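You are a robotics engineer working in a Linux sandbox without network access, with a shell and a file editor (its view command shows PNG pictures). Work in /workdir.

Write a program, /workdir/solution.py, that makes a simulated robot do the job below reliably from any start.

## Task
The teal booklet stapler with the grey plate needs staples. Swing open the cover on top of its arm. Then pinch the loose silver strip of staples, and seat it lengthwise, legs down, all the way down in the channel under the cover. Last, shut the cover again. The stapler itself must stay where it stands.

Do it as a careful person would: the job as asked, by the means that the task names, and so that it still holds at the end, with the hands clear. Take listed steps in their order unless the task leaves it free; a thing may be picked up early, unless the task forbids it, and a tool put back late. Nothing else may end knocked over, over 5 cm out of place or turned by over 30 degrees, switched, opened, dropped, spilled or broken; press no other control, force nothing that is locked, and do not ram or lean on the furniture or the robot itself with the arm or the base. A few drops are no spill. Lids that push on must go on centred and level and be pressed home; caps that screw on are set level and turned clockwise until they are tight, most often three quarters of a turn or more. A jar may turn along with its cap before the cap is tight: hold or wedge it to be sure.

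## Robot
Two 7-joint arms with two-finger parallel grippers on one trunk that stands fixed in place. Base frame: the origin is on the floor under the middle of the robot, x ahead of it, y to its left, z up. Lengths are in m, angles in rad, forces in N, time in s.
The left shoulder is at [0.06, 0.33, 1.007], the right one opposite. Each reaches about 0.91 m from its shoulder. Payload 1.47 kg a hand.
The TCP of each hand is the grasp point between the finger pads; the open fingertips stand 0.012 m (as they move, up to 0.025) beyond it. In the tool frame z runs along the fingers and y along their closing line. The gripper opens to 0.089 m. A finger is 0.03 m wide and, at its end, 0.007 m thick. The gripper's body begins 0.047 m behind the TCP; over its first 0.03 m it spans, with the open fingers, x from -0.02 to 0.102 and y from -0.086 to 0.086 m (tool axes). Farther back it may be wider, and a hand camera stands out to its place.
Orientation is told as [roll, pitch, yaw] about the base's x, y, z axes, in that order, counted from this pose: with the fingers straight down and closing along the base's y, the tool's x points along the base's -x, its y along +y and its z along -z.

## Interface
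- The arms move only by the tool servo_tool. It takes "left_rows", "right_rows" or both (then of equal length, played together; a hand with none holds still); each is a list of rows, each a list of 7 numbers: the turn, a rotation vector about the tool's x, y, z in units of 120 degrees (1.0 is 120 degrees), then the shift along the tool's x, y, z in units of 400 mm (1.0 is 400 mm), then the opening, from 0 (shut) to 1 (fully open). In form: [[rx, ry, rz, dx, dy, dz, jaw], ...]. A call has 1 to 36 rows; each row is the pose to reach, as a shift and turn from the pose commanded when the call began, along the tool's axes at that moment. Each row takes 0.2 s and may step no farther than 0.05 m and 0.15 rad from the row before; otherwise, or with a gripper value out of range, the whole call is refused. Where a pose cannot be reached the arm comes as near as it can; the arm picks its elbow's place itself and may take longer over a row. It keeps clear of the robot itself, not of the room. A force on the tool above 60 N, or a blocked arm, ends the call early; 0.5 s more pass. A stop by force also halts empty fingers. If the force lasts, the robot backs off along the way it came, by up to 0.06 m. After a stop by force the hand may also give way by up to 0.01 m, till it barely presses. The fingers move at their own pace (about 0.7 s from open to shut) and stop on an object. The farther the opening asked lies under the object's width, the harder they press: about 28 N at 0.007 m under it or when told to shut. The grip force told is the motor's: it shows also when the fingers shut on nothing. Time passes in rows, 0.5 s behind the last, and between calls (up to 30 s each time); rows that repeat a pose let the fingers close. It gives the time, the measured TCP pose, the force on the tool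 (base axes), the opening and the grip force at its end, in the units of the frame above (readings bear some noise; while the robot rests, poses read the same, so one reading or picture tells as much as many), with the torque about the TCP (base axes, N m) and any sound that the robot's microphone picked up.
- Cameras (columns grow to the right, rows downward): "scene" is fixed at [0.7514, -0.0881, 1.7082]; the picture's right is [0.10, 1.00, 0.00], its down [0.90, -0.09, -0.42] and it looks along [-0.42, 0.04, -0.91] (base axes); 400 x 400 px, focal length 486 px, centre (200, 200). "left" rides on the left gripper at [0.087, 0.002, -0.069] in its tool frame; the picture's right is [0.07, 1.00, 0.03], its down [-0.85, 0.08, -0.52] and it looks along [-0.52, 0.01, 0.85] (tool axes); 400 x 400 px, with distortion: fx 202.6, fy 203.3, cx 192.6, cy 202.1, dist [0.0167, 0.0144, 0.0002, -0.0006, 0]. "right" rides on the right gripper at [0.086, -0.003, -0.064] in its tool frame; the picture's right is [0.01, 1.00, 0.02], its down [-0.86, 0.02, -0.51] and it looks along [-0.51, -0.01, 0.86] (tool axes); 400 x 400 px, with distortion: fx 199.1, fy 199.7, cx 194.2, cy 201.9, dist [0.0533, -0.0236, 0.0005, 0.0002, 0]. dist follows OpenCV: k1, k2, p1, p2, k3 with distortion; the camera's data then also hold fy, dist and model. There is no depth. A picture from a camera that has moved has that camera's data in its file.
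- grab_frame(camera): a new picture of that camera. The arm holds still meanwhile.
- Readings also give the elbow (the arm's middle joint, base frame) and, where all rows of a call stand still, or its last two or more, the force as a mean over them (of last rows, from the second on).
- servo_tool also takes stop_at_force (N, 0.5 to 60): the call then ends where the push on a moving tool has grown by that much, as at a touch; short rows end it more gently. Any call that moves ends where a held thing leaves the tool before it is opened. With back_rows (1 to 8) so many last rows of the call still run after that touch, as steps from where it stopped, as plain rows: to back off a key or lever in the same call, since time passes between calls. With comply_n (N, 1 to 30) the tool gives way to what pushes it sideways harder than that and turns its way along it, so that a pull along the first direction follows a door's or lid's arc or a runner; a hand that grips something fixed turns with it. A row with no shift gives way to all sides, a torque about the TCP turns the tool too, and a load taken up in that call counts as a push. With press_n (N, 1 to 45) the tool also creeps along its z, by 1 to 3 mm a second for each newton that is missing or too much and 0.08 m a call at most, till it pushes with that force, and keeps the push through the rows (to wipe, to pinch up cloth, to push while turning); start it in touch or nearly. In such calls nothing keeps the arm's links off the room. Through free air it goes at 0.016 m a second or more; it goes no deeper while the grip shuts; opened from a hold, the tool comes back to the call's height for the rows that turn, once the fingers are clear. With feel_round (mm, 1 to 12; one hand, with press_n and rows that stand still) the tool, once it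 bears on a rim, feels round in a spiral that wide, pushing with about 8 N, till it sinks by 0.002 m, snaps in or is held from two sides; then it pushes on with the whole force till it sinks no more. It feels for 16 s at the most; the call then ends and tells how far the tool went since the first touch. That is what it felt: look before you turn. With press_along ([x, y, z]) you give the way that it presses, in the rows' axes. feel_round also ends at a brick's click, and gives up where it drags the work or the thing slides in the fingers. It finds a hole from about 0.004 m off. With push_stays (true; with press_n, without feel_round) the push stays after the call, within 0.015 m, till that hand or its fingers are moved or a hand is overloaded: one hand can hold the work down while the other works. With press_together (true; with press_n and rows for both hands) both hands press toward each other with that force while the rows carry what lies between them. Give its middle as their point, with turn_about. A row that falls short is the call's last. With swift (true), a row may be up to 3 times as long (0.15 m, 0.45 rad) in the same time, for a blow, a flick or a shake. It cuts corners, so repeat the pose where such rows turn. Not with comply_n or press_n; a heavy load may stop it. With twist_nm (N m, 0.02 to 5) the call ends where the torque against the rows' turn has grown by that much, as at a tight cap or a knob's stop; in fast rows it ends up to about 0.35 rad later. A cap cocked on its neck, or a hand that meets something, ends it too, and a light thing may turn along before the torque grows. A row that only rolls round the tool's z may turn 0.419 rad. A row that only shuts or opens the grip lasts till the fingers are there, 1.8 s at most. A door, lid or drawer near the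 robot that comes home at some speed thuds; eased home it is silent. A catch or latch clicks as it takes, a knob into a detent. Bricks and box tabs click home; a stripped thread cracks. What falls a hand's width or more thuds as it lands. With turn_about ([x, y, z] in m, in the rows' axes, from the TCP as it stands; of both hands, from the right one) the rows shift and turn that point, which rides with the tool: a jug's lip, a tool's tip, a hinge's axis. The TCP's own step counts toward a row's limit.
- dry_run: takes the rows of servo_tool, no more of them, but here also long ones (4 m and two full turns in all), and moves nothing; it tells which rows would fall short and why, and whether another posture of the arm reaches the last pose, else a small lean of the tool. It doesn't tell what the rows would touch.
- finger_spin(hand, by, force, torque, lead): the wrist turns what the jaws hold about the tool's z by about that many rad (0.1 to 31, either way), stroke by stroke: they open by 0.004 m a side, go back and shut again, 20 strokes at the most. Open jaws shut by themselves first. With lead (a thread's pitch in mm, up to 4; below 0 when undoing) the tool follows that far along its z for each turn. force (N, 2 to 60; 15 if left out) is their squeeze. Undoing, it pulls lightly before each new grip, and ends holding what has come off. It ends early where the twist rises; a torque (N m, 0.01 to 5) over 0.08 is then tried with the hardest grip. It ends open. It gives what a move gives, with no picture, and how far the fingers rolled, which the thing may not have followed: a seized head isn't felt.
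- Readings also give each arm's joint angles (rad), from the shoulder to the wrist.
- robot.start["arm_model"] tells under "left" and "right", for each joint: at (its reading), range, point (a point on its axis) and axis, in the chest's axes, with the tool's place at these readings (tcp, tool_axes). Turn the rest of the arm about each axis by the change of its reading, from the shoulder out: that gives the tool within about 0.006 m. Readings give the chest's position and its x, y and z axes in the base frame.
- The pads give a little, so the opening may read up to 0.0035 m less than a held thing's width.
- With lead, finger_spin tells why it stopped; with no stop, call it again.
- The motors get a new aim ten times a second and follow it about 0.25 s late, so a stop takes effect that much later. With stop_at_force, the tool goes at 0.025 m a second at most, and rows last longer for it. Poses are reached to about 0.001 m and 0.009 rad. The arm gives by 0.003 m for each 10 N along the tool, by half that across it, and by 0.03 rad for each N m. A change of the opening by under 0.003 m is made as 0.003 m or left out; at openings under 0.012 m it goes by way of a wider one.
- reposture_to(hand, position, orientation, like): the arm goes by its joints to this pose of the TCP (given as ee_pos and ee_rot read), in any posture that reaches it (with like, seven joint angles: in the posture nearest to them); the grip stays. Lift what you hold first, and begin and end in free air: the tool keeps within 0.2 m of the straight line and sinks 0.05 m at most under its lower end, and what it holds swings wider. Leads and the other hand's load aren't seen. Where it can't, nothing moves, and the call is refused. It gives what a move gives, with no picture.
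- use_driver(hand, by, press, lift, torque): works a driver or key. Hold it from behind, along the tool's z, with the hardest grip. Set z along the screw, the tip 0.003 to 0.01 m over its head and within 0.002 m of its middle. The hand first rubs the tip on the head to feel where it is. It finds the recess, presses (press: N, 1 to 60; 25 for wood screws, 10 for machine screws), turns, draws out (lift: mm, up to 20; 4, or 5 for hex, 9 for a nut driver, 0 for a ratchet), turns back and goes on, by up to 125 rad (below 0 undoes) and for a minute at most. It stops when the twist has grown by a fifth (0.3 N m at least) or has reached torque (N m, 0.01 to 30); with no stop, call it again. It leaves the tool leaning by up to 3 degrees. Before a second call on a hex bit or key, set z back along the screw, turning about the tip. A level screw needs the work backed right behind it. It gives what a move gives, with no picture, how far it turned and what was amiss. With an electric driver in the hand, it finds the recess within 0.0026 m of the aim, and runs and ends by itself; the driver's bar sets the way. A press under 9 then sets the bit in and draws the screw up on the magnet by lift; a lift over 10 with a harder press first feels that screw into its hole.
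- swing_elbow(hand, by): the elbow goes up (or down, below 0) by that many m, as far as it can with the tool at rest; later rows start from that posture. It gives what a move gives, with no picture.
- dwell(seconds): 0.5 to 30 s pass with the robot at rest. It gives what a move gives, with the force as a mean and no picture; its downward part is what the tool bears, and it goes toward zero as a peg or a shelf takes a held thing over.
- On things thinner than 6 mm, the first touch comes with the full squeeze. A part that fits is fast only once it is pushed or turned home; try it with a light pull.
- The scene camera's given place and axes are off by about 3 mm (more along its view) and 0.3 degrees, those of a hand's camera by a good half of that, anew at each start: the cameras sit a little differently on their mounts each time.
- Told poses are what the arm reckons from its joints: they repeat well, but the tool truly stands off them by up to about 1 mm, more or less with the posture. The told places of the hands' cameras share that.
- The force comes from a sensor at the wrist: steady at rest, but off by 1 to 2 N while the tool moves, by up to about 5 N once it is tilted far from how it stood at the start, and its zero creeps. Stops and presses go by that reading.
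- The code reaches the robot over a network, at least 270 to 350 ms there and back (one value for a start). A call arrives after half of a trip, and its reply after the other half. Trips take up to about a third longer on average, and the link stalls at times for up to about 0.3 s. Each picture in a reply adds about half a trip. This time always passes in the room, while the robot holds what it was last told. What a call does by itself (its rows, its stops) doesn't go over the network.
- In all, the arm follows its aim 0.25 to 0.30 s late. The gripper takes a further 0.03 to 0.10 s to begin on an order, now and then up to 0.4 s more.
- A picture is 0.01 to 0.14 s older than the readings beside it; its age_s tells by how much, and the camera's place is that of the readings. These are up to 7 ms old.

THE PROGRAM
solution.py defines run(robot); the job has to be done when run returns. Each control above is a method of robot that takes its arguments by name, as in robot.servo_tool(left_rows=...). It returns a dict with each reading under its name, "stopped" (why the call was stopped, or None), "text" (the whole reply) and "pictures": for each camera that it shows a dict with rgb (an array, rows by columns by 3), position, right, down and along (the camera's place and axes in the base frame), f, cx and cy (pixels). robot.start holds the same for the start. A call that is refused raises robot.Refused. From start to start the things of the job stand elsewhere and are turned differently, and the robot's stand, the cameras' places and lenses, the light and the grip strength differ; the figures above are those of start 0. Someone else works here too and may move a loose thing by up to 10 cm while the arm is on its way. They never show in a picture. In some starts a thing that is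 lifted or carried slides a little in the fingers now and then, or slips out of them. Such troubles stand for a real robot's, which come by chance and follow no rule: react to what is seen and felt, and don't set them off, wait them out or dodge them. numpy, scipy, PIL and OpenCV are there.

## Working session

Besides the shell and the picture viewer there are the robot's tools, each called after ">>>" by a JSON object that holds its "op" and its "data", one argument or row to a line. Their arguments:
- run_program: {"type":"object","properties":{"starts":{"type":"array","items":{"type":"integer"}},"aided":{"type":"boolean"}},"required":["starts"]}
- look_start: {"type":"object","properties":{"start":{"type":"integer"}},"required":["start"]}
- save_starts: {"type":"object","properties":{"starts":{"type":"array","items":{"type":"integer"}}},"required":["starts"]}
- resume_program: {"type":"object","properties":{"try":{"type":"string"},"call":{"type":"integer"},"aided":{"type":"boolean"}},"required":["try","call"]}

Start 0 reads:
time: 0.0
left_ee_pos: [0.3776, 0.1062, 1.1455]
left_ee_rot: [0.0, 0.0, 0.0]
left_wrist_force: [0.0, 0.0, 0.0]
left_ft_torque: [0.0, 0.0, 0.0]
left_opening: 0.0889
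left_gripper_force: 0.1
left_joint angles: [0.723, -0.269, -0.087, 1.806, -0.024, 1.606, -2.505]
left_elbow: [0.042, 0.3521, 1.303]
right_ee_pos: [0.3337, -0.2051, 1.1454]
right_ee_rot: [0.002, 0.002, 0.0]
right_wrist_force: [0.0, 0.0, 0.0]
right_ft_torque: [0.0, 0.0, 0.0]
right_opening: 0.0889
right_gripper_force: 0.2
right_joint angles: [1.098, -0.634, -0.417, 2.023, -0.243, 1.705, -2.419]
right_elbow: [0.0179, -0.46, 1.272]
chest position: [0.0, -0.0001, 1.0069]
chest axes: [[1.0, 0.0004, 0.0], [-0.0004, 1.0, 0.0], [0.0, 0.0, 1.0]]
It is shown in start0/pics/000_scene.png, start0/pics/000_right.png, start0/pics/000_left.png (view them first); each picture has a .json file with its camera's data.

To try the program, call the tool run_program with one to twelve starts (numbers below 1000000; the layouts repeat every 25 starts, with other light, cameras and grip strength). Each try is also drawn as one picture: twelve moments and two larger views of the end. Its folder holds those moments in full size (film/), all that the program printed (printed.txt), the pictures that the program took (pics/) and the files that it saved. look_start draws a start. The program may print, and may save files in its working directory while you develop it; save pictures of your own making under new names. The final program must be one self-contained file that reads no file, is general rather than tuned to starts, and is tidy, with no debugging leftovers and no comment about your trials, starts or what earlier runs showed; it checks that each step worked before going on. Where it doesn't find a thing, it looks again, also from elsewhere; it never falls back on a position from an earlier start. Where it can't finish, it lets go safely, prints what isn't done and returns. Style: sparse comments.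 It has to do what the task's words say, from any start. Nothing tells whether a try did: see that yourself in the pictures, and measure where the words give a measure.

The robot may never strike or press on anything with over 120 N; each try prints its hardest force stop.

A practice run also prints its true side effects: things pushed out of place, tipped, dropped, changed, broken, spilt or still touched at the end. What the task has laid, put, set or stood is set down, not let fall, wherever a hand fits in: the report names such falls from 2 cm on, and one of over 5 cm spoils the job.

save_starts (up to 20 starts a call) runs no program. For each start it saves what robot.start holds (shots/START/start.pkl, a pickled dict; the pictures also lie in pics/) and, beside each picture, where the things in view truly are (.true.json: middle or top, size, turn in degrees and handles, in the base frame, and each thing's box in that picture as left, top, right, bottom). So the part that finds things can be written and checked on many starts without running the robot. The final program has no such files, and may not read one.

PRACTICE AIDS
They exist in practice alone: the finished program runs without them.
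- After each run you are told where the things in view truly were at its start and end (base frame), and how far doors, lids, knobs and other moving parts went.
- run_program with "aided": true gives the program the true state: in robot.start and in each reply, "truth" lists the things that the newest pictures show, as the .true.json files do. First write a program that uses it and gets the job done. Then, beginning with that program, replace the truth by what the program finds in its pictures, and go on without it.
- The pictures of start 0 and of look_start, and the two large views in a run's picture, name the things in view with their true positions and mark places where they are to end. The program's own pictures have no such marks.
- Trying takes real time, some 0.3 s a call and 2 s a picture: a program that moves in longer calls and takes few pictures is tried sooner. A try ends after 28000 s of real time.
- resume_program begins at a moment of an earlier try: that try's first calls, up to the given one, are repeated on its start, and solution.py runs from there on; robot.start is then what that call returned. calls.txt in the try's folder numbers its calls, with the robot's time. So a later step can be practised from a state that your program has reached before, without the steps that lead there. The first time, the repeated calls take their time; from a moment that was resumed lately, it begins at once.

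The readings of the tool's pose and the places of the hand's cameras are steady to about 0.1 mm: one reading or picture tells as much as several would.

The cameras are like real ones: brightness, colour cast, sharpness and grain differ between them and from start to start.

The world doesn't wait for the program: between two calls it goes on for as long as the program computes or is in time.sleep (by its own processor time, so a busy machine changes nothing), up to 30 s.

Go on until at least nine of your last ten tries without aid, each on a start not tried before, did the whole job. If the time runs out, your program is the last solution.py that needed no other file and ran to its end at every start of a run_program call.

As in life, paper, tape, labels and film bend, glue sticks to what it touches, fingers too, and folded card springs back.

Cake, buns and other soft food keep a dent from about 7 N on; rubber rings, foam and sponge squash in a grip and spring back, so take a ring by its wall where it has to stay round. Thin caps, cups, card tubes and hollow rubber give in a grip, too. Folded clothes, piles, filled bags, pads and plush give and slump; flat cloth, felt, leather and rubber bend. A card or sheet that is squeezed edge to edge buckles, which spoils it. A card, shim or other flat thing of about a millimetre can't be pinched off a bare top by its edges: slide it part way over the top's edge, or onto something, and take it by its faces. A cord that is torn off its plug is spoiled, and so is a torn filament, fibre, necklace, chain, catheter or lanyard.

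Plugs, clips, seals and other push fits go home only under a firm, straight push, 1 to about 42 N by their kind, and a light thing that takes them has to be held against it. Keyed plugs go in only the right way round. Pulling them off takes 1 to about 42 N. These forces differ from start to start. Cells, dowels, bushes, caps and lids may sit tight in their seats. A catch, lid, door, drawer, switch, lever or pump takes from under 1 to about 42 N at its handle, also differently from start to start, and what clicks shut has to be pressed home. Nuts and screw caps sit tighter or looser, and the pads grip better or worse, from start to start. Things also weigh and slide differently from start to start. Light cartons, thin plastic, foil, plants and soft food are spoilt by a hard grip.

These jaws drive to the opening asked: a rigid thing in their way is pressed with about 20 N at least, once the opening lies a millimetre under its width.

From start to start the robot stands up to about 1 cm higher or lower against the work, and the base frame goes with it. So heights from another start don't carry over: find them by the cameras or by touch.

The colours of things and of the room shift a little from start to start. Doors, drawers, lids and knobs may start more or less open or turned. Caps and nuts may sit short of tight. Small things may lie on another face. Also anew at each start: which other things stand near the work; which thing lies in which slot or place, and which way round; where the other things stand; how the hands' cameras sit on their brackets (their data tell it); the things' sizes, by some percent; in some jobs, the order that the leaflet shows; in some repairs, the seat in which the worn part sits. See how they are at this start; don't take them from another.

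```bash
cd /workdir && ls -laR . | head -50 && cat start0/pics/*.json
```

```text
.:
total 16
drwxr-xr-x  4 agent agent 4096 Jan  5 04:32 .
drwxr-xr-x 22 root  root  4096 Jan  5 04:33 ..
drwxr-xr-x  2 agent agent 4096 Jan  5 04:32 pics
drwxr-xr-x  3 agent agent 4096 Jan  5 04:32 start0

./pics:
total 8
drwxr-xr-x 2 agent agent 4096 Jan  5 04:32 .
drwxr-xr-x 4 agent agent 4096 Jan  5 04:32 ..

./start0:
total 12
drwxr-xr-x 3 agent agent 4096 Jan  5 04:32 .
drwxr-xr-x 4 agent agent 4096 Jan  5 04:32 ..
drwxr-xr-x 2 agent agent 4096 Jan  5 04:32 pics

./start0/pics:
total 704
drwxr-xr-x 2 agent agent   4096 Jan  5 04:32 .
drwxr-xr-x 3 agent agent   4096 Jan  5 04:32 ..
-rw-r--r-- 1 agent agent    276 Jan  1  1970 000_left.json
-rw-r--r-- 1 agent agent 194523 Jan  1  1970 000_left.png
-rw-r--r-- 1 agent agent    278 Jan  1  1970 000_right.json
-rw-r--r-- 1 agent agent 255868 Jan  1  1970 000_right.png
-rw-r--r-- 1 agent agent    198 Jan  1  1970 000_scene.json
-rw-r--r-- 1 agent agent 241676 Jan  1  1970 000_scene.png
{"position": [0.2906, 0.1083, 1.2142], "right": [-0.0716, 0.997, -0.0317], "down": [0.8503, 0.0777, 0.5207], "along": [0.5215, 0.0103, -0.8532], "f": 202.6, "cx": 192.6, "cy": 202.1, "fy": 203.3, "dist": [0.0167, 0.0144, 0.0002, -0.0006, 0], "model": "radial", "age_s": 0.034}{"position": [0.2473, -0.208, 1.2114], "right": [-0.0126, 0.9997, -0.0212], "down": [0.8596, 0.0217, 0.5105], "along": [0.5109, -0.0119, -0.8596], "f": 199.1, "cx": 194.2, "cy": 201.9, "fy": 199.7, "dist": [0.0533, -0.0236, 0.0005, 0.0002, 0], "model": "radial", "age_s": 0.035}{"position": [0.7514, -0.0881, 1.7082], "right": [0.0963, 0.9954, 0.0], "down": [0.9043, -0.0875, -0.4178], "along": [-0.4158, 0.0402, -0.9085], "f": 486.0, "cx": 200.0, "cy": 200.0, "age_s": 0.098}
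```

View /workdir/start0/pics/000_scene.png

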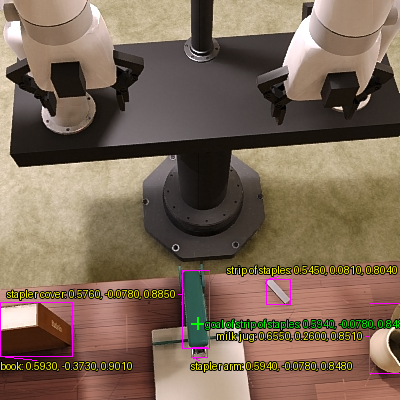

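View /workdir/start0/pics/000_right.png

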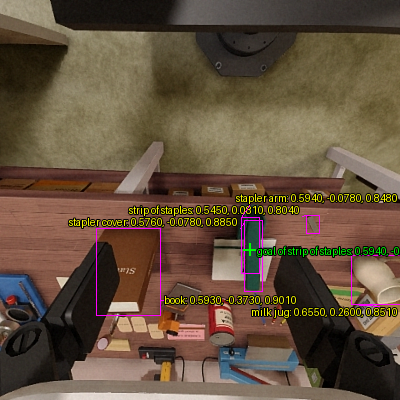

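View /workdir/start0/pics/000_left.png

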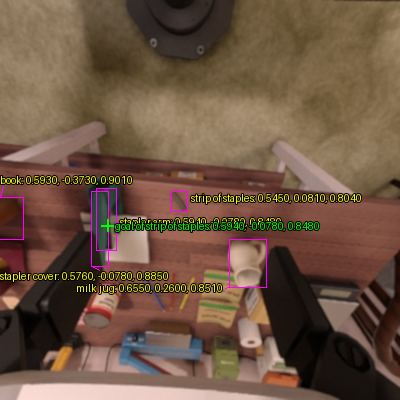

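>>> {"op": "save_starts", "data": {
  "starts": [0,1,2,3,4,5,6,7,8,9,10,11]
}}

```text
shots/0: start.pkl, pics/000_scene.true.json, pics/000_right.true.json, pics/000_left.true.json
shots/1: start.pkl, pics/000_scene.true.json, pics/000_right.true.json, pics/000_left.true.json
shots/2: start.pkl, pics/000_scene.true.json, pics/000_right.true.json, pics/000_left.true.json
shots/3: start.pkl, pics/000_scene.true.json, pics/000_right.true.json, pics/000_left.true.json
shots/4: start.pkl, pics/000_scene.true.json, pics/000_right.true.json, pics/000_left.true.json
shots/5: start.pkl, pics/000_scene.true.json, pics/000_right.true.json, pics/000_left.true.json
shots/6: start.pkl, pics/000_scene.true.json, pics/000_right.true.json, pics/000_left.true.json
shots/7: start.pkl, pics/000_scene.true.json, pics/000_right.true.json, pics/000_left.true.json
shots/8: start.pkl, pics/000_scene.true.json, pics/000_right.true.json, pics/000_left.true.json
shots/9: start.pkl, pics/000_scene.true.json, pics/000_right.true.json, pics/000_left.true.json
shots/10: start.pkl, pics/000_scene.true.json, pics/000_right.true.json, pics/000_left.true.json
shots/11: start.pkl, pics/000_scene.true.json, pics/000_right.true.json, pics/000_left.true.json
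```

```bash
cd /workdir && ls -R shots/0 && cat shots/0/pics/*.true.json; python3 -c "
import pickle
d=pickle.load(open('shots/0/start.pkl','rb'))
for k,v in d.items():
    if k=='pictures':
        for c,p in v.items():
            print(c,{a:(b if a!='rgb' else b.shape) for a,b in p.items()})
    else: print(k,v)
"; nproc; free -g; python3 -c "import cv2,scipy,numpy;print(cv2.__version__,scipy.__version__,numpy.__version__)"; pip list 2>/dev/null
```

```text
shots/0:
pics
start.pkl

shots/0/pics:
000_left.json
000_left.png
000_left.true.json
000_right.json
000_right.png
000_right.true.json
000_scene.json
000_scene.png
000_scene.true.json
{"time_s": 0.0, "things": [{"name": "stapler cover", "centre": [0.576, -0.078, 0.885], "handles": [[0.645, -0.077, 0.919]], "moves": "turns", "axis": [0.01, -1.0, 0.0], "pivot": [0.507, -0.079, 0.849], "now": 16.0, "shut_open": [0.0, 100.0], "box": [91, 191, 108, 266]}, {"name": "strip of staples", "centre": [0.545, 0.081, 0.804], "size": [0.052, 0.013, 0.006], "yaw": 35.0, "tilt": 0, "foot_top_z": [0.801, 0.807], "box": [171, 191, 187, 211]}, {"name": "stapler magazine", "top": [0.594, -0.078, 0.848], "size": [0.018, 0.09], "yaw": 91.0}, {"name": "book", "centre": [0.593, -0.373, 0.901], "size": [0.035, 0.14, 0.201], "yaw": -178.0, "tilt": 0, "foot_top_z": [0.801, 1.002], "box": [-17, 197, 23, 239]}, {"name": "stapler arm", "centre": [0.594, -0.078, 0.848], "handles": [[0.629, -0.077, 0.878]], "moves": "turns", "axis": [-0.01, 1.0, 0.0], "pivot": [0.52, -0.078, 0.836], "now": -0.0, "shut_open": [0.0, 11.0], "box": [96, 188, 116, 250]}, {"name": "milk jug", "centre": [0.655, 0.26, 0.851], "size": [0.115, 0.075, 0.1], "yaw": 159.0, "tilt": 0, "foot_top_z": [0.801, 0.901], "handles": [[0.605, 0.279, 0.864]], "box": [229, 239, 266, 287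]}]}{"time_s": 0.0, "things": [{"name": "stapler cover", "centre": [0.576, -0.078, 0.885], "handles": [[0.645, -0.077, 0.919]], "moves": "turns", "axis": [0.01, -1.0, 0.0], "pivot": [0.507, -0.079, 0.849], "now": 16.0, "shut_open": [0.0, 100.0], "box": [244, 220, 262, 291]}, {"name": "strip of staples", "centre": [0.545, 0.081, 0.804], "size": [0.052, 0.013, 0.006], "yaw": 35.0, "tilt": 0, "foot_top_z": [0.801, 0.807], "box": [306, 215, 319, 233]}, {"name": "stapler magazine", "top": [0.594, -0.078, 0.848], "size": [0.018, 0.09], "yaw": 91.0}, {"name": "book", "centre": [0.593, -0.373, 0.901], "size": [0.035, 0.14, 0.201], "yaw": -178.0, "tilt": 0, "foot_top_z": [0.801, 1.002], "box": [96, 228, 160, 315]}, {"name": "stapler arm", "centre": [0.594, -0.078, 0.848], "handles": [[0.629, -0.077, 0.878]], "moves": "turns", "axis": [-0.01, 1.0, 0.0], "pivot": [0.52, -0.078, 0.836], "now": -0.0, "shut_open": [0.0, 11.0], "box": [241, 217, 259, 273]}, {"name": "milk jug", "centre": [0.655, 0.26, 0.851], "size": [0.115, 0.075, 0.1], "yaw": 159.0, "tilt": 0, "foot_top_z": [0.801, 0.901], "handles": [[0.605, 0.279, 0.864]], "box": [351, 255, 407, 304]}]}{"time_s": 0.0, "things": [{"name": "stapler cover", "centre": [0.576, -0.078, 0.885], "handles": [[0.645, -0.077, 0.919]], "moves": "turns", "axis": [0.01, -1.0, 0.0], "pivot": [0.507, -0.079, 0.849], "now": 16.0, "shut_open": [0.0, 100.0], "box": [182, 270, 209, 348]}, {"name": "strip of staples", "centre": [0.545, 0.081, 0.804], "size": [0.052, 0.013, 0.006], "yaw": 35.0, "tilt": 0, "foot_top_z": [0.801, 0.807], "box": [266, 279, 290, 304]}, {"name": "stapler magazine", "top": [0.594, -0.078, 0.848], "size": [0.018, 0.09], "yaw": 91.0}, {"name": "book", "centre": [0.593, -0.373, 0.901], "size": [0.035, 0.14, 0.201], "yaw": -178.0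, "tilt": 0, "foot_top_z": [0.801, 1.002], "box": [0, 302, 72, 356]}, {"name": "stapler arm", "centre": [0.594, -0.078, 0.848], "handles": [[0.629, -0.077, 0.878]], "moves": "turns", "axis": [-0.01, 1.0, 0.0], "pivot": [0.52, -0.078, 0.836], "now": -0.0, "shut_open": [0.0, 11.0], "box": [191, 347, 207, 357]}, {"name": "milk jug", "centre": [0.655, 0.26, 0.851], "size": [0.115, 0.075, 0.1], "yaw": 159.0, "tilt": 0, "foot_top_z": [0.801, 0.901], "handles": [[0.605, 0.279, 0.864]], "box": [369, 303, 400, 373]}]}stopped None
text time: 0.0
left_ee_pos: [0.3776, 0.1062, 1.1455]
left_ee_rot: [0.0, 0.0, 0.0]
left_wrist_force: [0.0, 0.0, 0.0]
left_ft_torque: [0.0, 0.0, 0.0]
left_opening: 0.0889
left_gripper_force: 0.1
left_joint angles: [0.723, -0.269, -0.087, 1.806, -0.024, 1.606, -2.505]
left_elbow: [0.042, 0.3521, 1.303]
right_ee_pos: [0.3337, -0.2051, 1.1454]
right_ee_rot: [0.002, 0.002, 0.0]
right_wrist_force: [0.0, 0.0, 0.0]
right_ft_torque: [0.0, 0.0, 0.0]
right_opening: 0.0889
right_gripper_force: 0.2
right_joint angles: [1.098, -0.634, -0.417, 2.023, -0.243, 1.705, -2.419]
right_elbow: [0.0179, -0.46, 1.272]
chest position: [0.0, -0.0001, 1.0069]
chest axes: [[1.0, 0.0004, 0.0], [-0.0004, 1.0, 0.0], [0.0, 0.0, 1.0]]
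time 0.0
left_ee_pos [0.3776, 0.1062, 1.1455]
left_ee_rot [0.0, 0.0, 0.0]
left_wrist_force [0.0, 0.0, 0.0]
left_ft_torque [0.0, 0.0, 0.0]
left_opening 0.0889
left_gripper_force 0.1
left_joint angles [0.723, -0.269, -0.087, 1.806, -0.024, 1.606, -2.505]
left_elbow [0.042, 0.3521, 1.303]
right_ee_pos [0.3337, -0.2051, 1.1454]
right_ee_rot [0.002, 0.002, 0.0]
right_wrist_force [0.0, 0.0, 0.0]
right_ft_torque [0.0, 0.0, 0.0]
right_opening 0.0889
right_gripper_force 0.2
right_joint angles [1.098, -0.634, -0.417, 2.023, -0.243, 1.705, -2.419]
right_elbow [0.0179, -0.46, 1.272]
chest position [0.0, -0.0001, 1.0069]
chest axes [[1.0, 0.0004, 0.0], [-0.0004, 1.0, 0.0], [0.0, 0.0, 1.0]]
scene {'position': array([ 0.7514, -0.0881,  1.7082]), 'right': array([0.0963, 0.9954, 0.    ]), 'down': array([ 0.9043, -0.0875, -0.4178]), 'along': array([-0.4158,  0.0402, -0.9085]), 'f': 486.0, 'cx': 200.0, 'cy': 200.0, 'age_s': 0.098, 'rgb': (400, 400, 3)}
right {'position': array([ 0.2473, -0.208 ,  1.2114]), 'right': array([-0.0126,  0.9997, -0.0212]), 'down': array([0.8596, 0.0217, 0.5105]), 'along': array([ 0.5109, -0.0119, -0.8596]), 'f': 199.1, 'cx': 194.2, 'cy': 201.9, 'fy': 199.7, 'dist': array([ 0.0533, -0.0236,  0.0005,  0.0002,  0.    ]), 'model': 'radial', 'age_s': 0.035, 'rgb': (400, 400, 3)}
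left {'position': array([0.2906, 0.1083, 1.2142]), 'right': array([-0.0716,  0.997 , -0.0317]), 'down': array([0.8503, 0.0777, 0.5207]), 'along': array([ 0.5215,  0.0103, -0.8532]), 'f': 202.6, 'cx': 192.6, 'cy': 202.1, 'fy': 203.3, 'dist': array([ 0.0167,  0.0144,  0.0002, -0.0006,  0.    ]), 'model': 'radial', 'age_s': 0.034, 'rgb': (400, 400, 3)}
arm_model {'left': {'at': [0.72292, -0.2693, -0.08796, 1.80554, -0.02374, 1.60535, -2.50437], 'range': [[-3.05433, 3.05433], [-2.02458, 2.05949], [-3.05433, 3.05433], [-0.05236, 3.15905], [-3.05433, 3.05433], [-1.65806, 3.10669], [-3.05433, 3.05433]], 'point': [[0.06, 0.33, 0.0], [0.06, 0.33, 0.0], [0.0015, 0.3816, 0.2824], [0.0424, 0.3517, 0.2964], [0.3165, 0.151, 0.3853], [0.3165, 0.151, 0.3853], [0.3775, 0.1059, 0.2882]], 'axis': [[0.0, 0.0, -1.0], [0.6616, 0.7498, 0.0], [0.1995, -0.1761, -0.9639], [0.5955, 0.803, -0.0234], [-0.8032, 0.5947, -0.0335], [0.595, 0.8037, 0.0002], [0.0007, -0.0008, 1.0]], 'slides': [False, False, False, False, False, False, False], 'tcp': [0.3774, 0.106, 0.1384], 'tool_axes': [[-1.0, 0.0001, 0.0007], [0.0001, 1.0, 0.0008], [-0.0007, 0.0008, -1.0]]}, 'right': {'at': [1.09834, -0.63338, -0.41626, 2.02353, -0.24173, 1.70588, -2.41903], 'range': [[-3.05433, 3.05433], [-2.02458, 2.05949], [-3.05433, 3.05433], [-0.05236, 3.15905], [-3.05433, 3.05433], [-1.65806, 3.10669], [-3.05433, 3.05433]], 'point': [[0.06, -0.33, 0.0], [0.06, -0.33, 0.0], [-0.0189, -0.4844, 0.2362], [0.0176, -0.4596, 0.2646], [0.277, -0.2559, 0.3851], [0.277, -0.2559, 0.3851], [0.3338, -0.2055, 0.2881]], 'axis': [[0.0, 0.0, 1.0], [-0.8904, 0.4552, 0.0], [-0.2694, -0.527, 0.8061], [-0.666, 0.7065, 0.2393], [0.7434, 0.6553, 0.1342], [-0.6615, 0.75, 0.0021], [-0.0017, 0.0013, -1.0]], 'slides': [False, False, False, False, False, False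, False], 'tcp': [0.3336, -0.2053, 0.1383], 'tool_axes': [[-1.0, -0.0002, 0.0017], [-0.0002, 1.0, 0.0013], [-0.0017, 0.0013, -1.0]]}}
2
               total        used        free      shared  buff/cache   available
Mem:               3           0           3           0           0           3
Swap:              0           0           0
4.12.0 1.16.1 2.3.5
```

>>> {"op": "save_starts", "data": {
  "starts": [12,13,14,15,16,17,18,19,20,21,22,23,24]
}}

```text
shots/12: start.pkl, pics/000_scene.true.json, pics/000_right.true.json, pics/000_left.true.json
shots/13: start.pkl, pics/000_scene.true.json, pics/000_right.true.json, pics/000_left.true.json
shots/14: start.pkl, pics/000_scene.true.json, pics/000_right.true.json, pics/000_left.true.json
shots/15: start.pkl, pics/000_scene.true.json, pics/000_right.true.json, pics/000_left.true.json
shots/16: start.pkl, pics/000_scene.true.json, pics/000_right.true.json, pics/000_left.true.json
shots/17: start.pkl, pics/000_scene.true.json, pics/000_right.true.json, pics/000_left.true.json
shots/18: start.pkl, pics/000_scene.true.json, pics/000_right.true.json, pics/000_left.true.json
shots/19: start.pkl, pics/000_scene.true.json, pics/000_right.true.json, pics/000_left.true.json
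shots/20: start.pkl, pics/000_scene.true.json, pics/000_right.true.json, pics/000_left.true.json
shots/21: start.pkl, pics/000_scene.true.json, pics/000_right.true.json, pics/000_left.true.json
shots/22: start.pkl, pics/000_scene.true.json, pics/000_right.true.json, pics/000_left.true.json
shots/23: start.pkl, pics/000_scene.true.json, pics/000_right.true.json, pics/000_left.true.json
shots/24: start.pkl, pics/000_scene.true.json, pics/000_right.true.json, pics/000_left.true.json
```

```bash
cd /workdir && mkdir -p dev && cat > dev/summ.py <<'E'
import json,pickle,glob,sys
import numpy as np
from PIL import Image
def truth(s):
    T={}
    for c in ['scene','left','right']:
        for t in json.load(open(f'/workdir/shots/{s}/pics/000_{c}.true.json'))['things']:
            T.setdefault(t['name'],t)
    return T
if __name__=='__main__':
    for s in range(25):
        T=truth(s); d=pickle.load(open(f'/workdir/shots/{s}/start.pkl','rb'))
        c=T['stapler cover'];m=T.get('stapler magazine');st=T.get('strip of staples');a=T['stapler arm']
        print(s,'piv',c['pivot'],'h',c['handles'][0],'now',c['now'],c['shut_open'],'ax',c['axis'],'| mag',m and (m['top'],m['size'],m['yaw']))
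        print('    strip',st and (st['centre'],st['size'],st['yaw'],st['tilt'],st['foot_top_z']),'arm',a['pivot'],a['now'],a['shut_open'],'L',d['left_ee_pos'],'R',d['right_ee_pos'])
        print('    ',[(k,v['centre'],v['size']) for k,v in T.items() if 'stapl' not in k])
    for cam in ['scene','left','right']:
        im=Image.new('RGB',(2000,2000))
        for s in range(25):
            d=pickle.load(open(f'/workdir/shots/{s}/start.pkl','rb'))
            im.paste(Image.fromarray(d['pictures'][cam]['rgb']),((s%5)*400,(s//5)*400))
        im.save(f'/workdir/dev/all_{cam}.png')
E
python3 dev/summ.py
```

```text
0 piv [0.507, -0.079, 0.849] h [0.645, -0.077, 0.919] now 16.0 [0.0, 100.0] ax [0.01, -1.0, 0.0] | mag ([0.594, -0.078, 0.848], [0.018, 0.09], 91.0)
    strip ([0.545, 0.081, 0.804], [0.052, 0.013, 0.006], 35.0, 0, [0.801, 0.807]) arm [0.52, -0.078, 0.836] -0.0 [0.0, 11.0] L [0.3776, 0.1062, 1.1455] R [0.3337, -0.2051, 1.1454]
     [('book', [0.593, -0.373, 0.901], [0.035, 0.14, 0.201]), ('milk jug', [0.655, 0.26, 0.851], [0.115, 0.075, 0.1])]
1 piv [0.445, -0.013, 0.843] h [0.584, -0.011, 0.912] now 15.4 [0.0, 100.0] ax [0.02, -1.0, 0.0] | mag ([0.532, -0.012, 0.843], [0.018, 0.09], 91.0)
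    strip ([0.581, 0.221, 0.798], [0.052, 0.013, 0.006], -114.0, 0, [0.795, 0.801]) arm [0.458, -0.013, 0.83] -0.0 [0.0, 11.0] L [0.3446, 0.1859, 1.1616] R [0.3636, -0.145, 1.1854]
     [('book', [0.581, -0.261, 0.897], [0.023, 0.152, 0.204])]
2 piv [0.506, -0.044, 0.844] h [0.641, -0.026, 0.918] now 17.4 [0.0, 100.0] ax [0.13, -0.99, 0.0] | mag ([0.592, -0.032, 0.844], [0.018, 0.09], 98.0)
    strip ([0.562, 0.23, 0.8], [0.052, 0.013, 0.006], -40.0, 0, [0.797, 0.803]) arm [0.519, -0.042, 0.832] -0.0 [0.0, 11.0] L [0.3495, 0.1769, 1.1333] R [0.377, -0.1062, 1.1777]
     [('bottle of craft paint', [0.64, -0.235, 0.847], [0.034, 0.034, 0.1])]
3 piv [0.425, 0.007, 0.853] h [0.577, 0.015, 0.882] now -0.0 [0.0, 100.0] ax [0.05, -1.0, 0.0] | mag ([0.511, 0.012, 0.852], [0.018, 0.09], 93.0)
    strip ([0.465, 0.22, 0.808], [0.052, 0.013, 0.006], 164.0, 0, [0.805, 0.811]) arm [0.438, 0.008, 0.84] -0.0 [0.0, 11.0] L [0.3488, 0.1778, 1.2298] R [0.3679, -0.1352, 1.2032]
     [('tumbler', [0.555, -0.251, 0.851], [0.08, 0.078, 0.092])]
4 piv [0.502, -0.118, 0.857] h [0.654, -0.123, 0.887] now -0.0 [0.0, 100.0] ax [-0.03, -1.0, 0.0] | mag ([0.588, -0.121, 0.857], [0.018, 0.09], 88.0)
    strip ([0.656, 0.19, 0.812], [0.052, 0.013, 0.006], -148.0, 0, [0.809, 0.815]) arm [0.514, -0.118, 0.844] -0.0 [0.0, 11.0] L [0.3723, 0.1205, 1.1925] R [0.3586, -0.1574, 1.147]
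     [('bottle of craft paint', [0.582, 0.064, 0.86], [0.036, 0.036, 0.102])]
5 piv [0.551, -0.075, 0.842] h [0.702, -0.091, 0.871] now -0.0 [0.0, 100.0] ax [-0.1, -1.0, 0.0] | mag ([0.637, -0.084, 0.841], [0.018, 0.09], 84.0)
    strip ([0.606, 0.124, 0.797], [0.052, 0.013, 0.006], -11.0, 0, [0.794, 0.8]) arm [0.563, -0.077, 0.829] -0.0 [0.0, 11.0] L [0.3656, 0.1397, 1.1858] R [0.3345, -0.2037, 1.1493]
     [('bottle of craft paint', [0.576, -0.266, 0.844], [0.033, 0.033, 0.099])]
6 piv [0.478, -0.155, 0.839] h [0.622, -0.203, 0.869] now -0.0 [0.0, 100.0] ax [-0.31, -0.95, 0.0] | mag ([0.56, -0.182, 0.839], [0.018, 0.09], 72.0)
    strip ([0.502, 0.11, 0.794], [0.052, 0.013, 0.006], -130.0, 0, [0.791, 0.797]) arm [0.49, -0.159, 0.826] -0.0 [0.0, 11.0] L [0.3842, 0.0736, 1.1697] R [0.3374, -0.1985, 1.2258]
     []
7 piv [0.503, -0.12, 0.838] h [0.655, -0.112, 0.868] now -0.0 [0.0, 100.0] ax [0.06, -1.0, 0.0] | mag ([0.589, -0.115, 0.838], [0.018, 0.09], 93.0)
    strip ([0.805, -0.081, 0.793], [0.052, 0.013, 0.006], 126.0, 0, [0.79, 0.796]) arm [0.516, -0.119, 0.825] -0.0 [0.0, 11.0] L [0.3714, 0.1232, 1.2204] R [0.3482, -0.18, 1.1403]
     []
8 piv [0.502, -0.114, 0.848] h [0.641, -0.077, 0.906] now 11.0 [0.0, 100.0] ax [0.26, -0.97, 0.0] | mag ([0.586, -0.091, 0.847], [0.018, 0.09], 105.0)
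    strip ([0.603, 0.076, 0.803], [0.052, 0.013, 0.006], 66.0, 0, [0.8, 0.806]) arm [0.514, -0.111, 0.835] -0.0 [0.0, 11.0] L [0.3764, 0.1076, 1.2112] R [0.3472, -0.1805, 1.1949]
     [('book', [0.528, -0.359, 0.909], [0.025, 0.152, 0.219]), ('pot of basil', [0.538, 0.32, 0.925], [0.16, 0.16, 0.25])]
9 piv [0.499, 0.046, 0.852] h [0.65, 0.028, 0.881] now -0.0 [0.0, 100.0] ax [-0.12, -0.99, 0.0] | mag ([0.585, 0.035, 0.851], [0.018, 0.09], 83.0)
    strip ([0.664, 0.309, 0.807], [0.052, 0.013, 0.006], -22.0, 0, [0.804, 0.81]) arm [0.512, 0.044, 0.839] -0.0 [0.0, 11.0] L [0.3521, 0.1716, 1.1462] R [0.3759, -0.1087, 1.2387]
     [('bottle of hardener', [0.525, 0.199, 0.883], [0.054, 0.054, 0.158])]
10 piv [0.491, -0.089, 0.857] h [0.643, -0.107, 0.887] now -0.0 [0.0, 100.0] ax [-0.12, -0.99, 0.0] | mag ([0.578, -0.099, 0.857], [0.018, 0.09], 83.0)
    strip ([0.547, 0.228, 0.812], [0.052, 0.013, 0.006], -29.0, 0, [0.809, 0.815]) arm [0.504, -0.091, 0.844] -0.0 [0.0, 11.0] L [0.3765, 0.1077, 1.2072] R [0.3483, -0.1792, 1.1962]
     [('mug', [0.514, -0.366, 0.857], [0.116, 0.078, 0.095]), ('bottle of craft paint', [0.632, 0.13, 0.855], [0.036, 0.036, 0.092])]
11 piv [0.508, -0.04, 0.848] h [0.651, 0.011, 0.878] now -0.0 [0.0, 100.0] ax [0.34, -0.94, 0.0] | mag ([0.589, -0.011, 0.848], [0.018, 0.09], 110.0)
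    strip ([0.526, 0.299, 0.803], [0.052, 0.013, 0.006], -11.0, 0, [0.8, 0.806]) arm [0.52, -0.035, 0.835] -0.0 [0.0, 11.0] L [0.3506, 0.1731, 1.2166] R [0.3622, -0.15, 1.1441]
     []
12 piv [0.452, 0.012, 0.849] h [0.586, -0.039, 0.908] now 11.3 [0.0, 100.0] ax [-0.35, -0.94, 0.0] | mag ([0.533, -0.019, 0.848], [0.018, 0.09], 69.0)
    strip ([0.728, -0.127, 0.804], [0.052, 0.013, 0.006], -99.0, 0, [0.801, 0.807]) arm [0.464, 0.007, 0.836] -0.0 [0.0, 11.0] L [0.3716, 0.1241, 1.195] R [0.3344, -0.2036, 1.1473]
     []
13 piv [0.458, 0.03, 0.848] h [0.597, 0.035, 0.916] now 15.4 [0.0, 100.0] ax [0.03, -1.0, 0.0] | mag ([0.545, 0.033, 0.847], [0.018, 0.09], 92.0)
    strip ([0.606, 0.326, 0.803], [0.052, 0.013, 0.006], -89.0, 0, [0.8, 0.806]) arm [0.471, 0.03, 0.835] -0.0 [0.0, 11.0] L [0.3212, 0.2238, 1.199] R [0.3839, -0.0764, 1.18]
     [('bottle of craft paint', [0.483, 0.249, 0.848], [0.034, 0.034, 0.097]), ('book', [0.477, 0.514, 0.901], [0.031, 0.167, 0.202])]Traceback (most recent call last):
  File "/workdir/dev/summ.py", line 13, in <module>
    c=T['stapler cover'];m=T.get('stapler magazine');st=T.get('strip of staples');a=T['stapler arm']
                                                                                    ~^^^^^^^^^^^^^^^
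KeyError: 'stapler arm'
```

View /workdir/dev/all_scene.png

```text
The path /workdir/dev/all_scene.png does not exist. Please provide a valid path.
```

```bash
cd /workdir && sed -i "s/a=T\['stapler arm'\]/a=T.get('stapler arm',dict(pivot=0,now=0,shut_open=0))/" dev/summ.py && python3 dev/summ.py | tail -33
```

```text
     []
7 piv [0.503, -0.12, 0.838] h [0.655, -0.112, 0.868] now -0.0 [0.0, 100.0] ax [0.06, -1.0, 0.0] | mag ([0.589, -0.115, 0.838], [0.018, 0.09], 93.0)
    strip ([0.805, -0.081, 0.793], [0.052, 0.013, 0.006], 126.0, 0, [0.79, 0.796]) arm [0.516, -0.119, 0.825] -0.0 [0.0, 11.0] L [0.3714, 0.1232, 1.2204] R [0.3482, -0.18, 1.1403]
     []
8 piv [0.502, -0.114, 0.848] h [0.641, -0.077, 0.906] now 11.0 [0.0, 100.0] ax [0.26, -0.97, 0.0] | mag ([0.586, -0.091, 0.847], [0.018, 0.09], 105.0)
    strip ([0.603, 0.076, 0.803], [0.052, 0.013, 0.006], 66.0, 0, [0.8, 0.806]) arm [0.514, -0.111, 0.835] -0.0 [0.0, 11.0] L [0.3764, 0.1076, 1.2112] R [0.3472, -0.1805, 1.1949]
     [('book', [0.528, -0.359, 0.909], [0.025, 0.152, 0.219]), ('pot of basil', [0.538, 0.32, 0.925], [0.16, 0.16, 0.25])]
9 piv [0.499, 0.046, 0.852] h [0.65, 0.028, 0.881] now -0.0 [0.0, 100.0] ax [-0.12, -0.99, 0.0] | mag ([0.585, 0.035, 0.851], [0.018, 0.09], 83.0)
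    strip ([0.664, 0.309, 0.807], [0.052, 0.013, 0.006], -22.0, 0, [0.804, 0.81]) arm [0.512, 0.044, 0.839] -0.0 [0.0, 11.0] L [0.3521, 0.1716, 1.1462] R [0.3759, -0.1087, 1.2387]
     [('bottle of hardener', [0.525, 0.199, 0.883], [0.054, 0.054, 0.158])]
10 piv [0.491, -0.089, 0.857] h [0.643, -0.107, 0.887] now -0.0 [0.0, 100.0] ax [-0.12, -0.99, 0.0] | mag ([0.578, -0.099, 0.857], [0.018, 0.09], 83.0)
    strip ([0.547, 0.228, 0.812], [0.052, 0.013, 0.006], -29.0, 0, [0.809, 0.815]) arm [0.504, -0.091, 0.844] -0.0 [0.0, 11.0] L [0.3765, 0.1077, 1.2072] R [0.3483, -0.1792, 1.1962]
     [('mug', [0.514, -0.366, 0.857], [0.116, 0.078, 0.095]), ('bottle of craft paint', [0.632, 0.13, 0.855], [0.036, 0.036, 0.092])]
11 piv [0.508, -0.04, 0.848] h [0.651, 0.011, 0.878] now -0.0 [0.0, 100.0] ax [0.34, -0.94, 0.0] | mag ([0.589, -0.011, 0.848], [0.018, 0.09], 110.0)
    strip ([0.526, 0.299, 0.803], [0.052, 0.013, 0.006], -11.0, 0, [0.8, 0.806]) arm [0.52, -0.035, 0.835] -0.0 [0.0, 11.0] L [0.3506, 0.1731, 1.2166] R [0.3622, -0.15, 1.1441]
     []
12 piv [0.452, 0.012, 0.849] h [0.586, -0.039, 0.908] now 11.3 [0.0, 100.0] ax [-0.35, -0.94, 0.0] | mag ([0.533, -0.019, 0.848], [0.018, 0.09], 69.0)
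    strip ([0.728, -0.127, 0.804], [0.052, 0.013, 0.006], -99.0, 0, [0.801, 0.807]) arm [0.464, 0.007, 0.836] -0.0 [0.0, 11.0] L [0.3716, 0.1241, 1.195] R [0.3344, -0.2036, 1.1473]
     []
13 piv [0.458, 0.03, 0.848] h [0.597, 0.035, 0.916] now 15.4 [0.0, 100.0] ax [0.03, -1.0, 0.0] | mag ([0.545, 0.033, 0.847], [0.018, 0.09], 92.0)
    strip ([0.606, 0.326, 0.803], [0.052, 0.013, 0.006], -89.0, 0, [0.8, 0.806]) arm [0.471, 0.03, 0.835] -0.0 [0.0, 11.0] L [0.3212, 0.2238, 1.199] R [0.3839, -0.0764, 1.18]
     [('bottle of craft paint', [0.483, 0.249, 0.848], [0.034, 0.034, 0.097]), ('book', [0.477, 0.514, 0.901], [0.031, 0.167, 0.202])]
14 piv [0.527, 0.008, 0.847] h [0.674, 0.015, 0.895] now 7.0 [0.0, 100.0] ax [0.05, -1.0, 0.0] | mag ([0.613, 0.012, 0.847], [0.018, 0.09], 93.0)
    strip ([0.663, 0.183, 0.802], [0.052, 0.013, 0.006], 8.0, 0, [0.799, 0.805]) arm 0 0 0 L [0.3542, 0.167, 1.2024] R [0.366, -0.1383, 1.2242]
     [('book', [0.543, 0.391, 0.914], [0.027, 0.144, 0.229]), ('bottle of craft paint', [0.572, -0.195, 0.846], [0.034, 0.034, 0.094])]
15 piv [0.449, -0.032, 0.85] h [0.601, -0.034, 0.88] now -0.0 [0.0, 100.0] ax [-0.01, -1.0, 0.0] | mag ([0.535, -0.033, 0.85], [0.018, 0.09], 89.0)
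    strip ([0.488, 0.298, 0.806], [0.052, 0.013, 0.006], 23.0, 0, [0.803, 0.809]) arm 0 0 0 L [0.3402, 0.1931, 1.2078] R [0.3109, -0.0769, 1.2393]
     [('can of dog food', [0.54, 0.196, 0.857], [0.074, 0.074, 0.108])]
16 piv [0.451, -0.025, 0.847] h [0.594, -0.016, 0.906] now 11.4 [0.0, 100.0] ax [0.06, -1.0, 0.0] | mag ([0.537, -0.019, 0.846], [0.018, 0.09], 93.0)
    strip ([0.602, 0.312, 0.802], [0.052, 0.013, 0.006], 157.0, 0, [0.799, 0.805]) arm [0.463, -0.024, 0.834] -0.0 [0.0, 11.0] L [0.3329, 0.2062, 1.143] R [0.3693, -0.1301, 1.1617]
     []
17 piv [0.495, -0.077, 0.84] h [0.647, -0.08, 0.87] now -0.0 [0.0, 100.0] ax [-0.02, -1.0, 0.0] | mag ([0.582, -0.079, 0.84], [0.018, 0.09], 89.0)
    strip ([0.774, -0.047, 0.795], [0.052, 0.013, 0.006], 103.0, 0, [0.792, 0.798]) arm [0.508, -0.077, 0.827] -0.0 [0.0, 11.0] L [0.3739, 0.116, 1.1853] R [0.3495, -0.1769, 1.215]Traceback (most recent call last):
  File "/workdir/dev/summ.py", line 16, in <module>
    print('    ',[(k,v['centre'],v['size']) for k,v in T.items() if 'stapl' not in k])
                                 ~^^^^^^^^
KeyError: 'size'
```

View /workdir/dev/all_scene.png

```text
The path /workdir/dev/all_scene.png does not exist. Please provide a valid path.
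```

```bash
cd /workdir && sed -i "s/v\['centre'\],v\['size'\]/v.get('centre'),v.get('size')/" dev/summ.py && python3 dev/summ.py | tail -24
```

```text
17 piv [0.495, -0.077, 0.84] h [0.647, -0.08, 0.87] now -0.0 [0.0, 100.0] ax [-0.02, -1.0, 0.0] | mag ([0.582, -0.079, 0.84], [0.018, 0.09], 89.0)
    strip ([0.774, -0.047, 0.795], [0.052, 0.013, 0.006], 103.0, 0, [0.792, 0.798]) arm [0.508, -0.077, 0.827] -0.0 [0.0, 11.0] L [0.3739, 0.116, 1.1853] R [0.3495, -0.1769, 1.215]
     [('cream cleanser flip lid', [0.556, 0.211, 1.003], None), ('cream cleanser', [0.556, 0.211, 0.895], [0.08, 0.046, 0.205])]
18 piv [0.502, -0.07, 0.855] h [0.643, -0.09, 0.916] now 12.2 [0.0, 100.0] ax [-0.14, -0.99, 0.0] | mag ([0.588, -0.082, 0.854], [0.018, 0.09], 82.0)
    strip ([0.704, 0.177, 0.81], [0.052, 0.013, 0.006], 16.0, 0, [0.807, 0.813]) arm [0.515, -0.072, 0.842] -0.0 [0.0, 11.0] L [0.3529, 0.1696, 1.1935] R [0.3556, -0.1642, 1.1762]
     [('bottle of leather dye', [0.587, 0.108, 0.886], [0.054, 0.054, 0.158])]
19 piv [0.519, -0.114, 0.847] h [0.653, -0.153, 0.913] now 14.5 [0.0, 100.0] ax [-0.27, -0.96, 0.0] | mag ([0.602, -0.138, 0.846], [0.018, 0.09], 74.0)
    strip ([0.535, 0.078, 0.802], [0.052, 0.013, 0.006], 105.0, 0, [0.799, 0.805]) arm 0 0 0 L [0.3752, 0.1114, 1.1672] R [0.3347, -0.2027, 1.2245]
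     [('book', [0.559, -0.395, 0.912], [0.034, 0.149, 0.226])]
20 piv [0.498, -0.128, 0.841] h [0.646, -0.166, 0.87] now -0.0 [0.0, 100.0] ax [-0.25, -0.97, 0.0] | mag ([0.582, -0.15, 0.84], [0.018, 0.09], 76.0)
    strip ([0.649, 0.115, 0.796], [0.052, 0.013, 0.006], -146.0, 0, [0.793, 0.799]) arm [0.511, -0.131, 0.828] -0.0 [0.0, 11.0] L [0.3844, 0.0748, 1.2221] R [0.3985, -0.305, 1.1581]
     [('bottle of craft paint', [0.564, -0.42, 0.842], [0.034, 0.034, 0.099])]
21 piv [0.464, -0.21, 0.849] h [0.609, -0.193, 0.901] now 8.4 [0.0, 100.0] ax [0.11, -0.99, 0.0] | mag ([0.55, -0.2, 0.849], [0.018, 0.09], 97.0)
    strip ([0.706, 0.11, 0.804], [0.052, 0.013, 0.006], 176.0, 0, [0.801, 0.807]) arm [0.477, -0.208, 0.836] -0.0 [0.0, 11.0] L [0.3196, 0.0258, 1.1768] R [0.3363, -0.2008, 1.1579]
     [('bottle of craft paint', [0.481, -0.416, 0.85], [0.035, 0.035, 0.098])]
22 piv [0.454, -0.043, 0.848] h [0.603, -0.075, 0.878] now -0.0 [0.0, 100.0] ax [-0.21, -0.98, 0.0] | mag ([0.539, -0.061, 0.848], [0.018, 0.09], 78.0)
    strip ([0.552, 0.173, 0.803], [0.052, 0.013, 0.006], -141.0, 0, [0.8, 0.806]) arm [0.467, -0.046, 0.835] -0.0 [0.0, 11.0] L [0.3494, 0.178, 1.1798] R [0.3643, -0.1438, 1.1342]
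     [('box of crackers', [0.537, -0.351, 0.91], [0.16, 0.11, 0.22])]
23 piv [0.455, -0.105, 0.841] h [0.606, -0.128, 0.87] now -0.0 [0.0, 100.0] ax [-0.16, -0.99, 0.0] | mag ([0.541, -0.118, 0.84], [0.018, 0.09], 81.0)
    strip ([0.529, 0.092, 0.796], [0.052, 0.013, 0.006], 71.0, 0, [0.793, 0.799]) arm [0.468, -0.107, 0.828] -0.0 [0.0, 11.0] L [0.377, 0.1059, 1.1802] R [0.3345, -0.2021, 1.1391]
     [('book', [0.65, 0.315, 0.903], [0.024, 0.15, 0.22])]
24 piv [0.523, -0.101, 0.84] h [0.664, -0.102, 0.904] now 13.4 [0.0, 100.0] ax [0.0, -1.0, 0.0] | mag ([0.61, -0.102, 0.839], [0.018, 0.09], 90.0)
    strip ([0.674, 0.276, 0.795], [0.052, 0.013, 0.006], 81.0, 0, [0.792, 0.798]) arm [0.536, -0.101, 0.827] -0.0 [0.0, 11.0] L [0.369, 0.1311, 1.2122] R [0.3353, -0.2012, 1.1266]
     []
```

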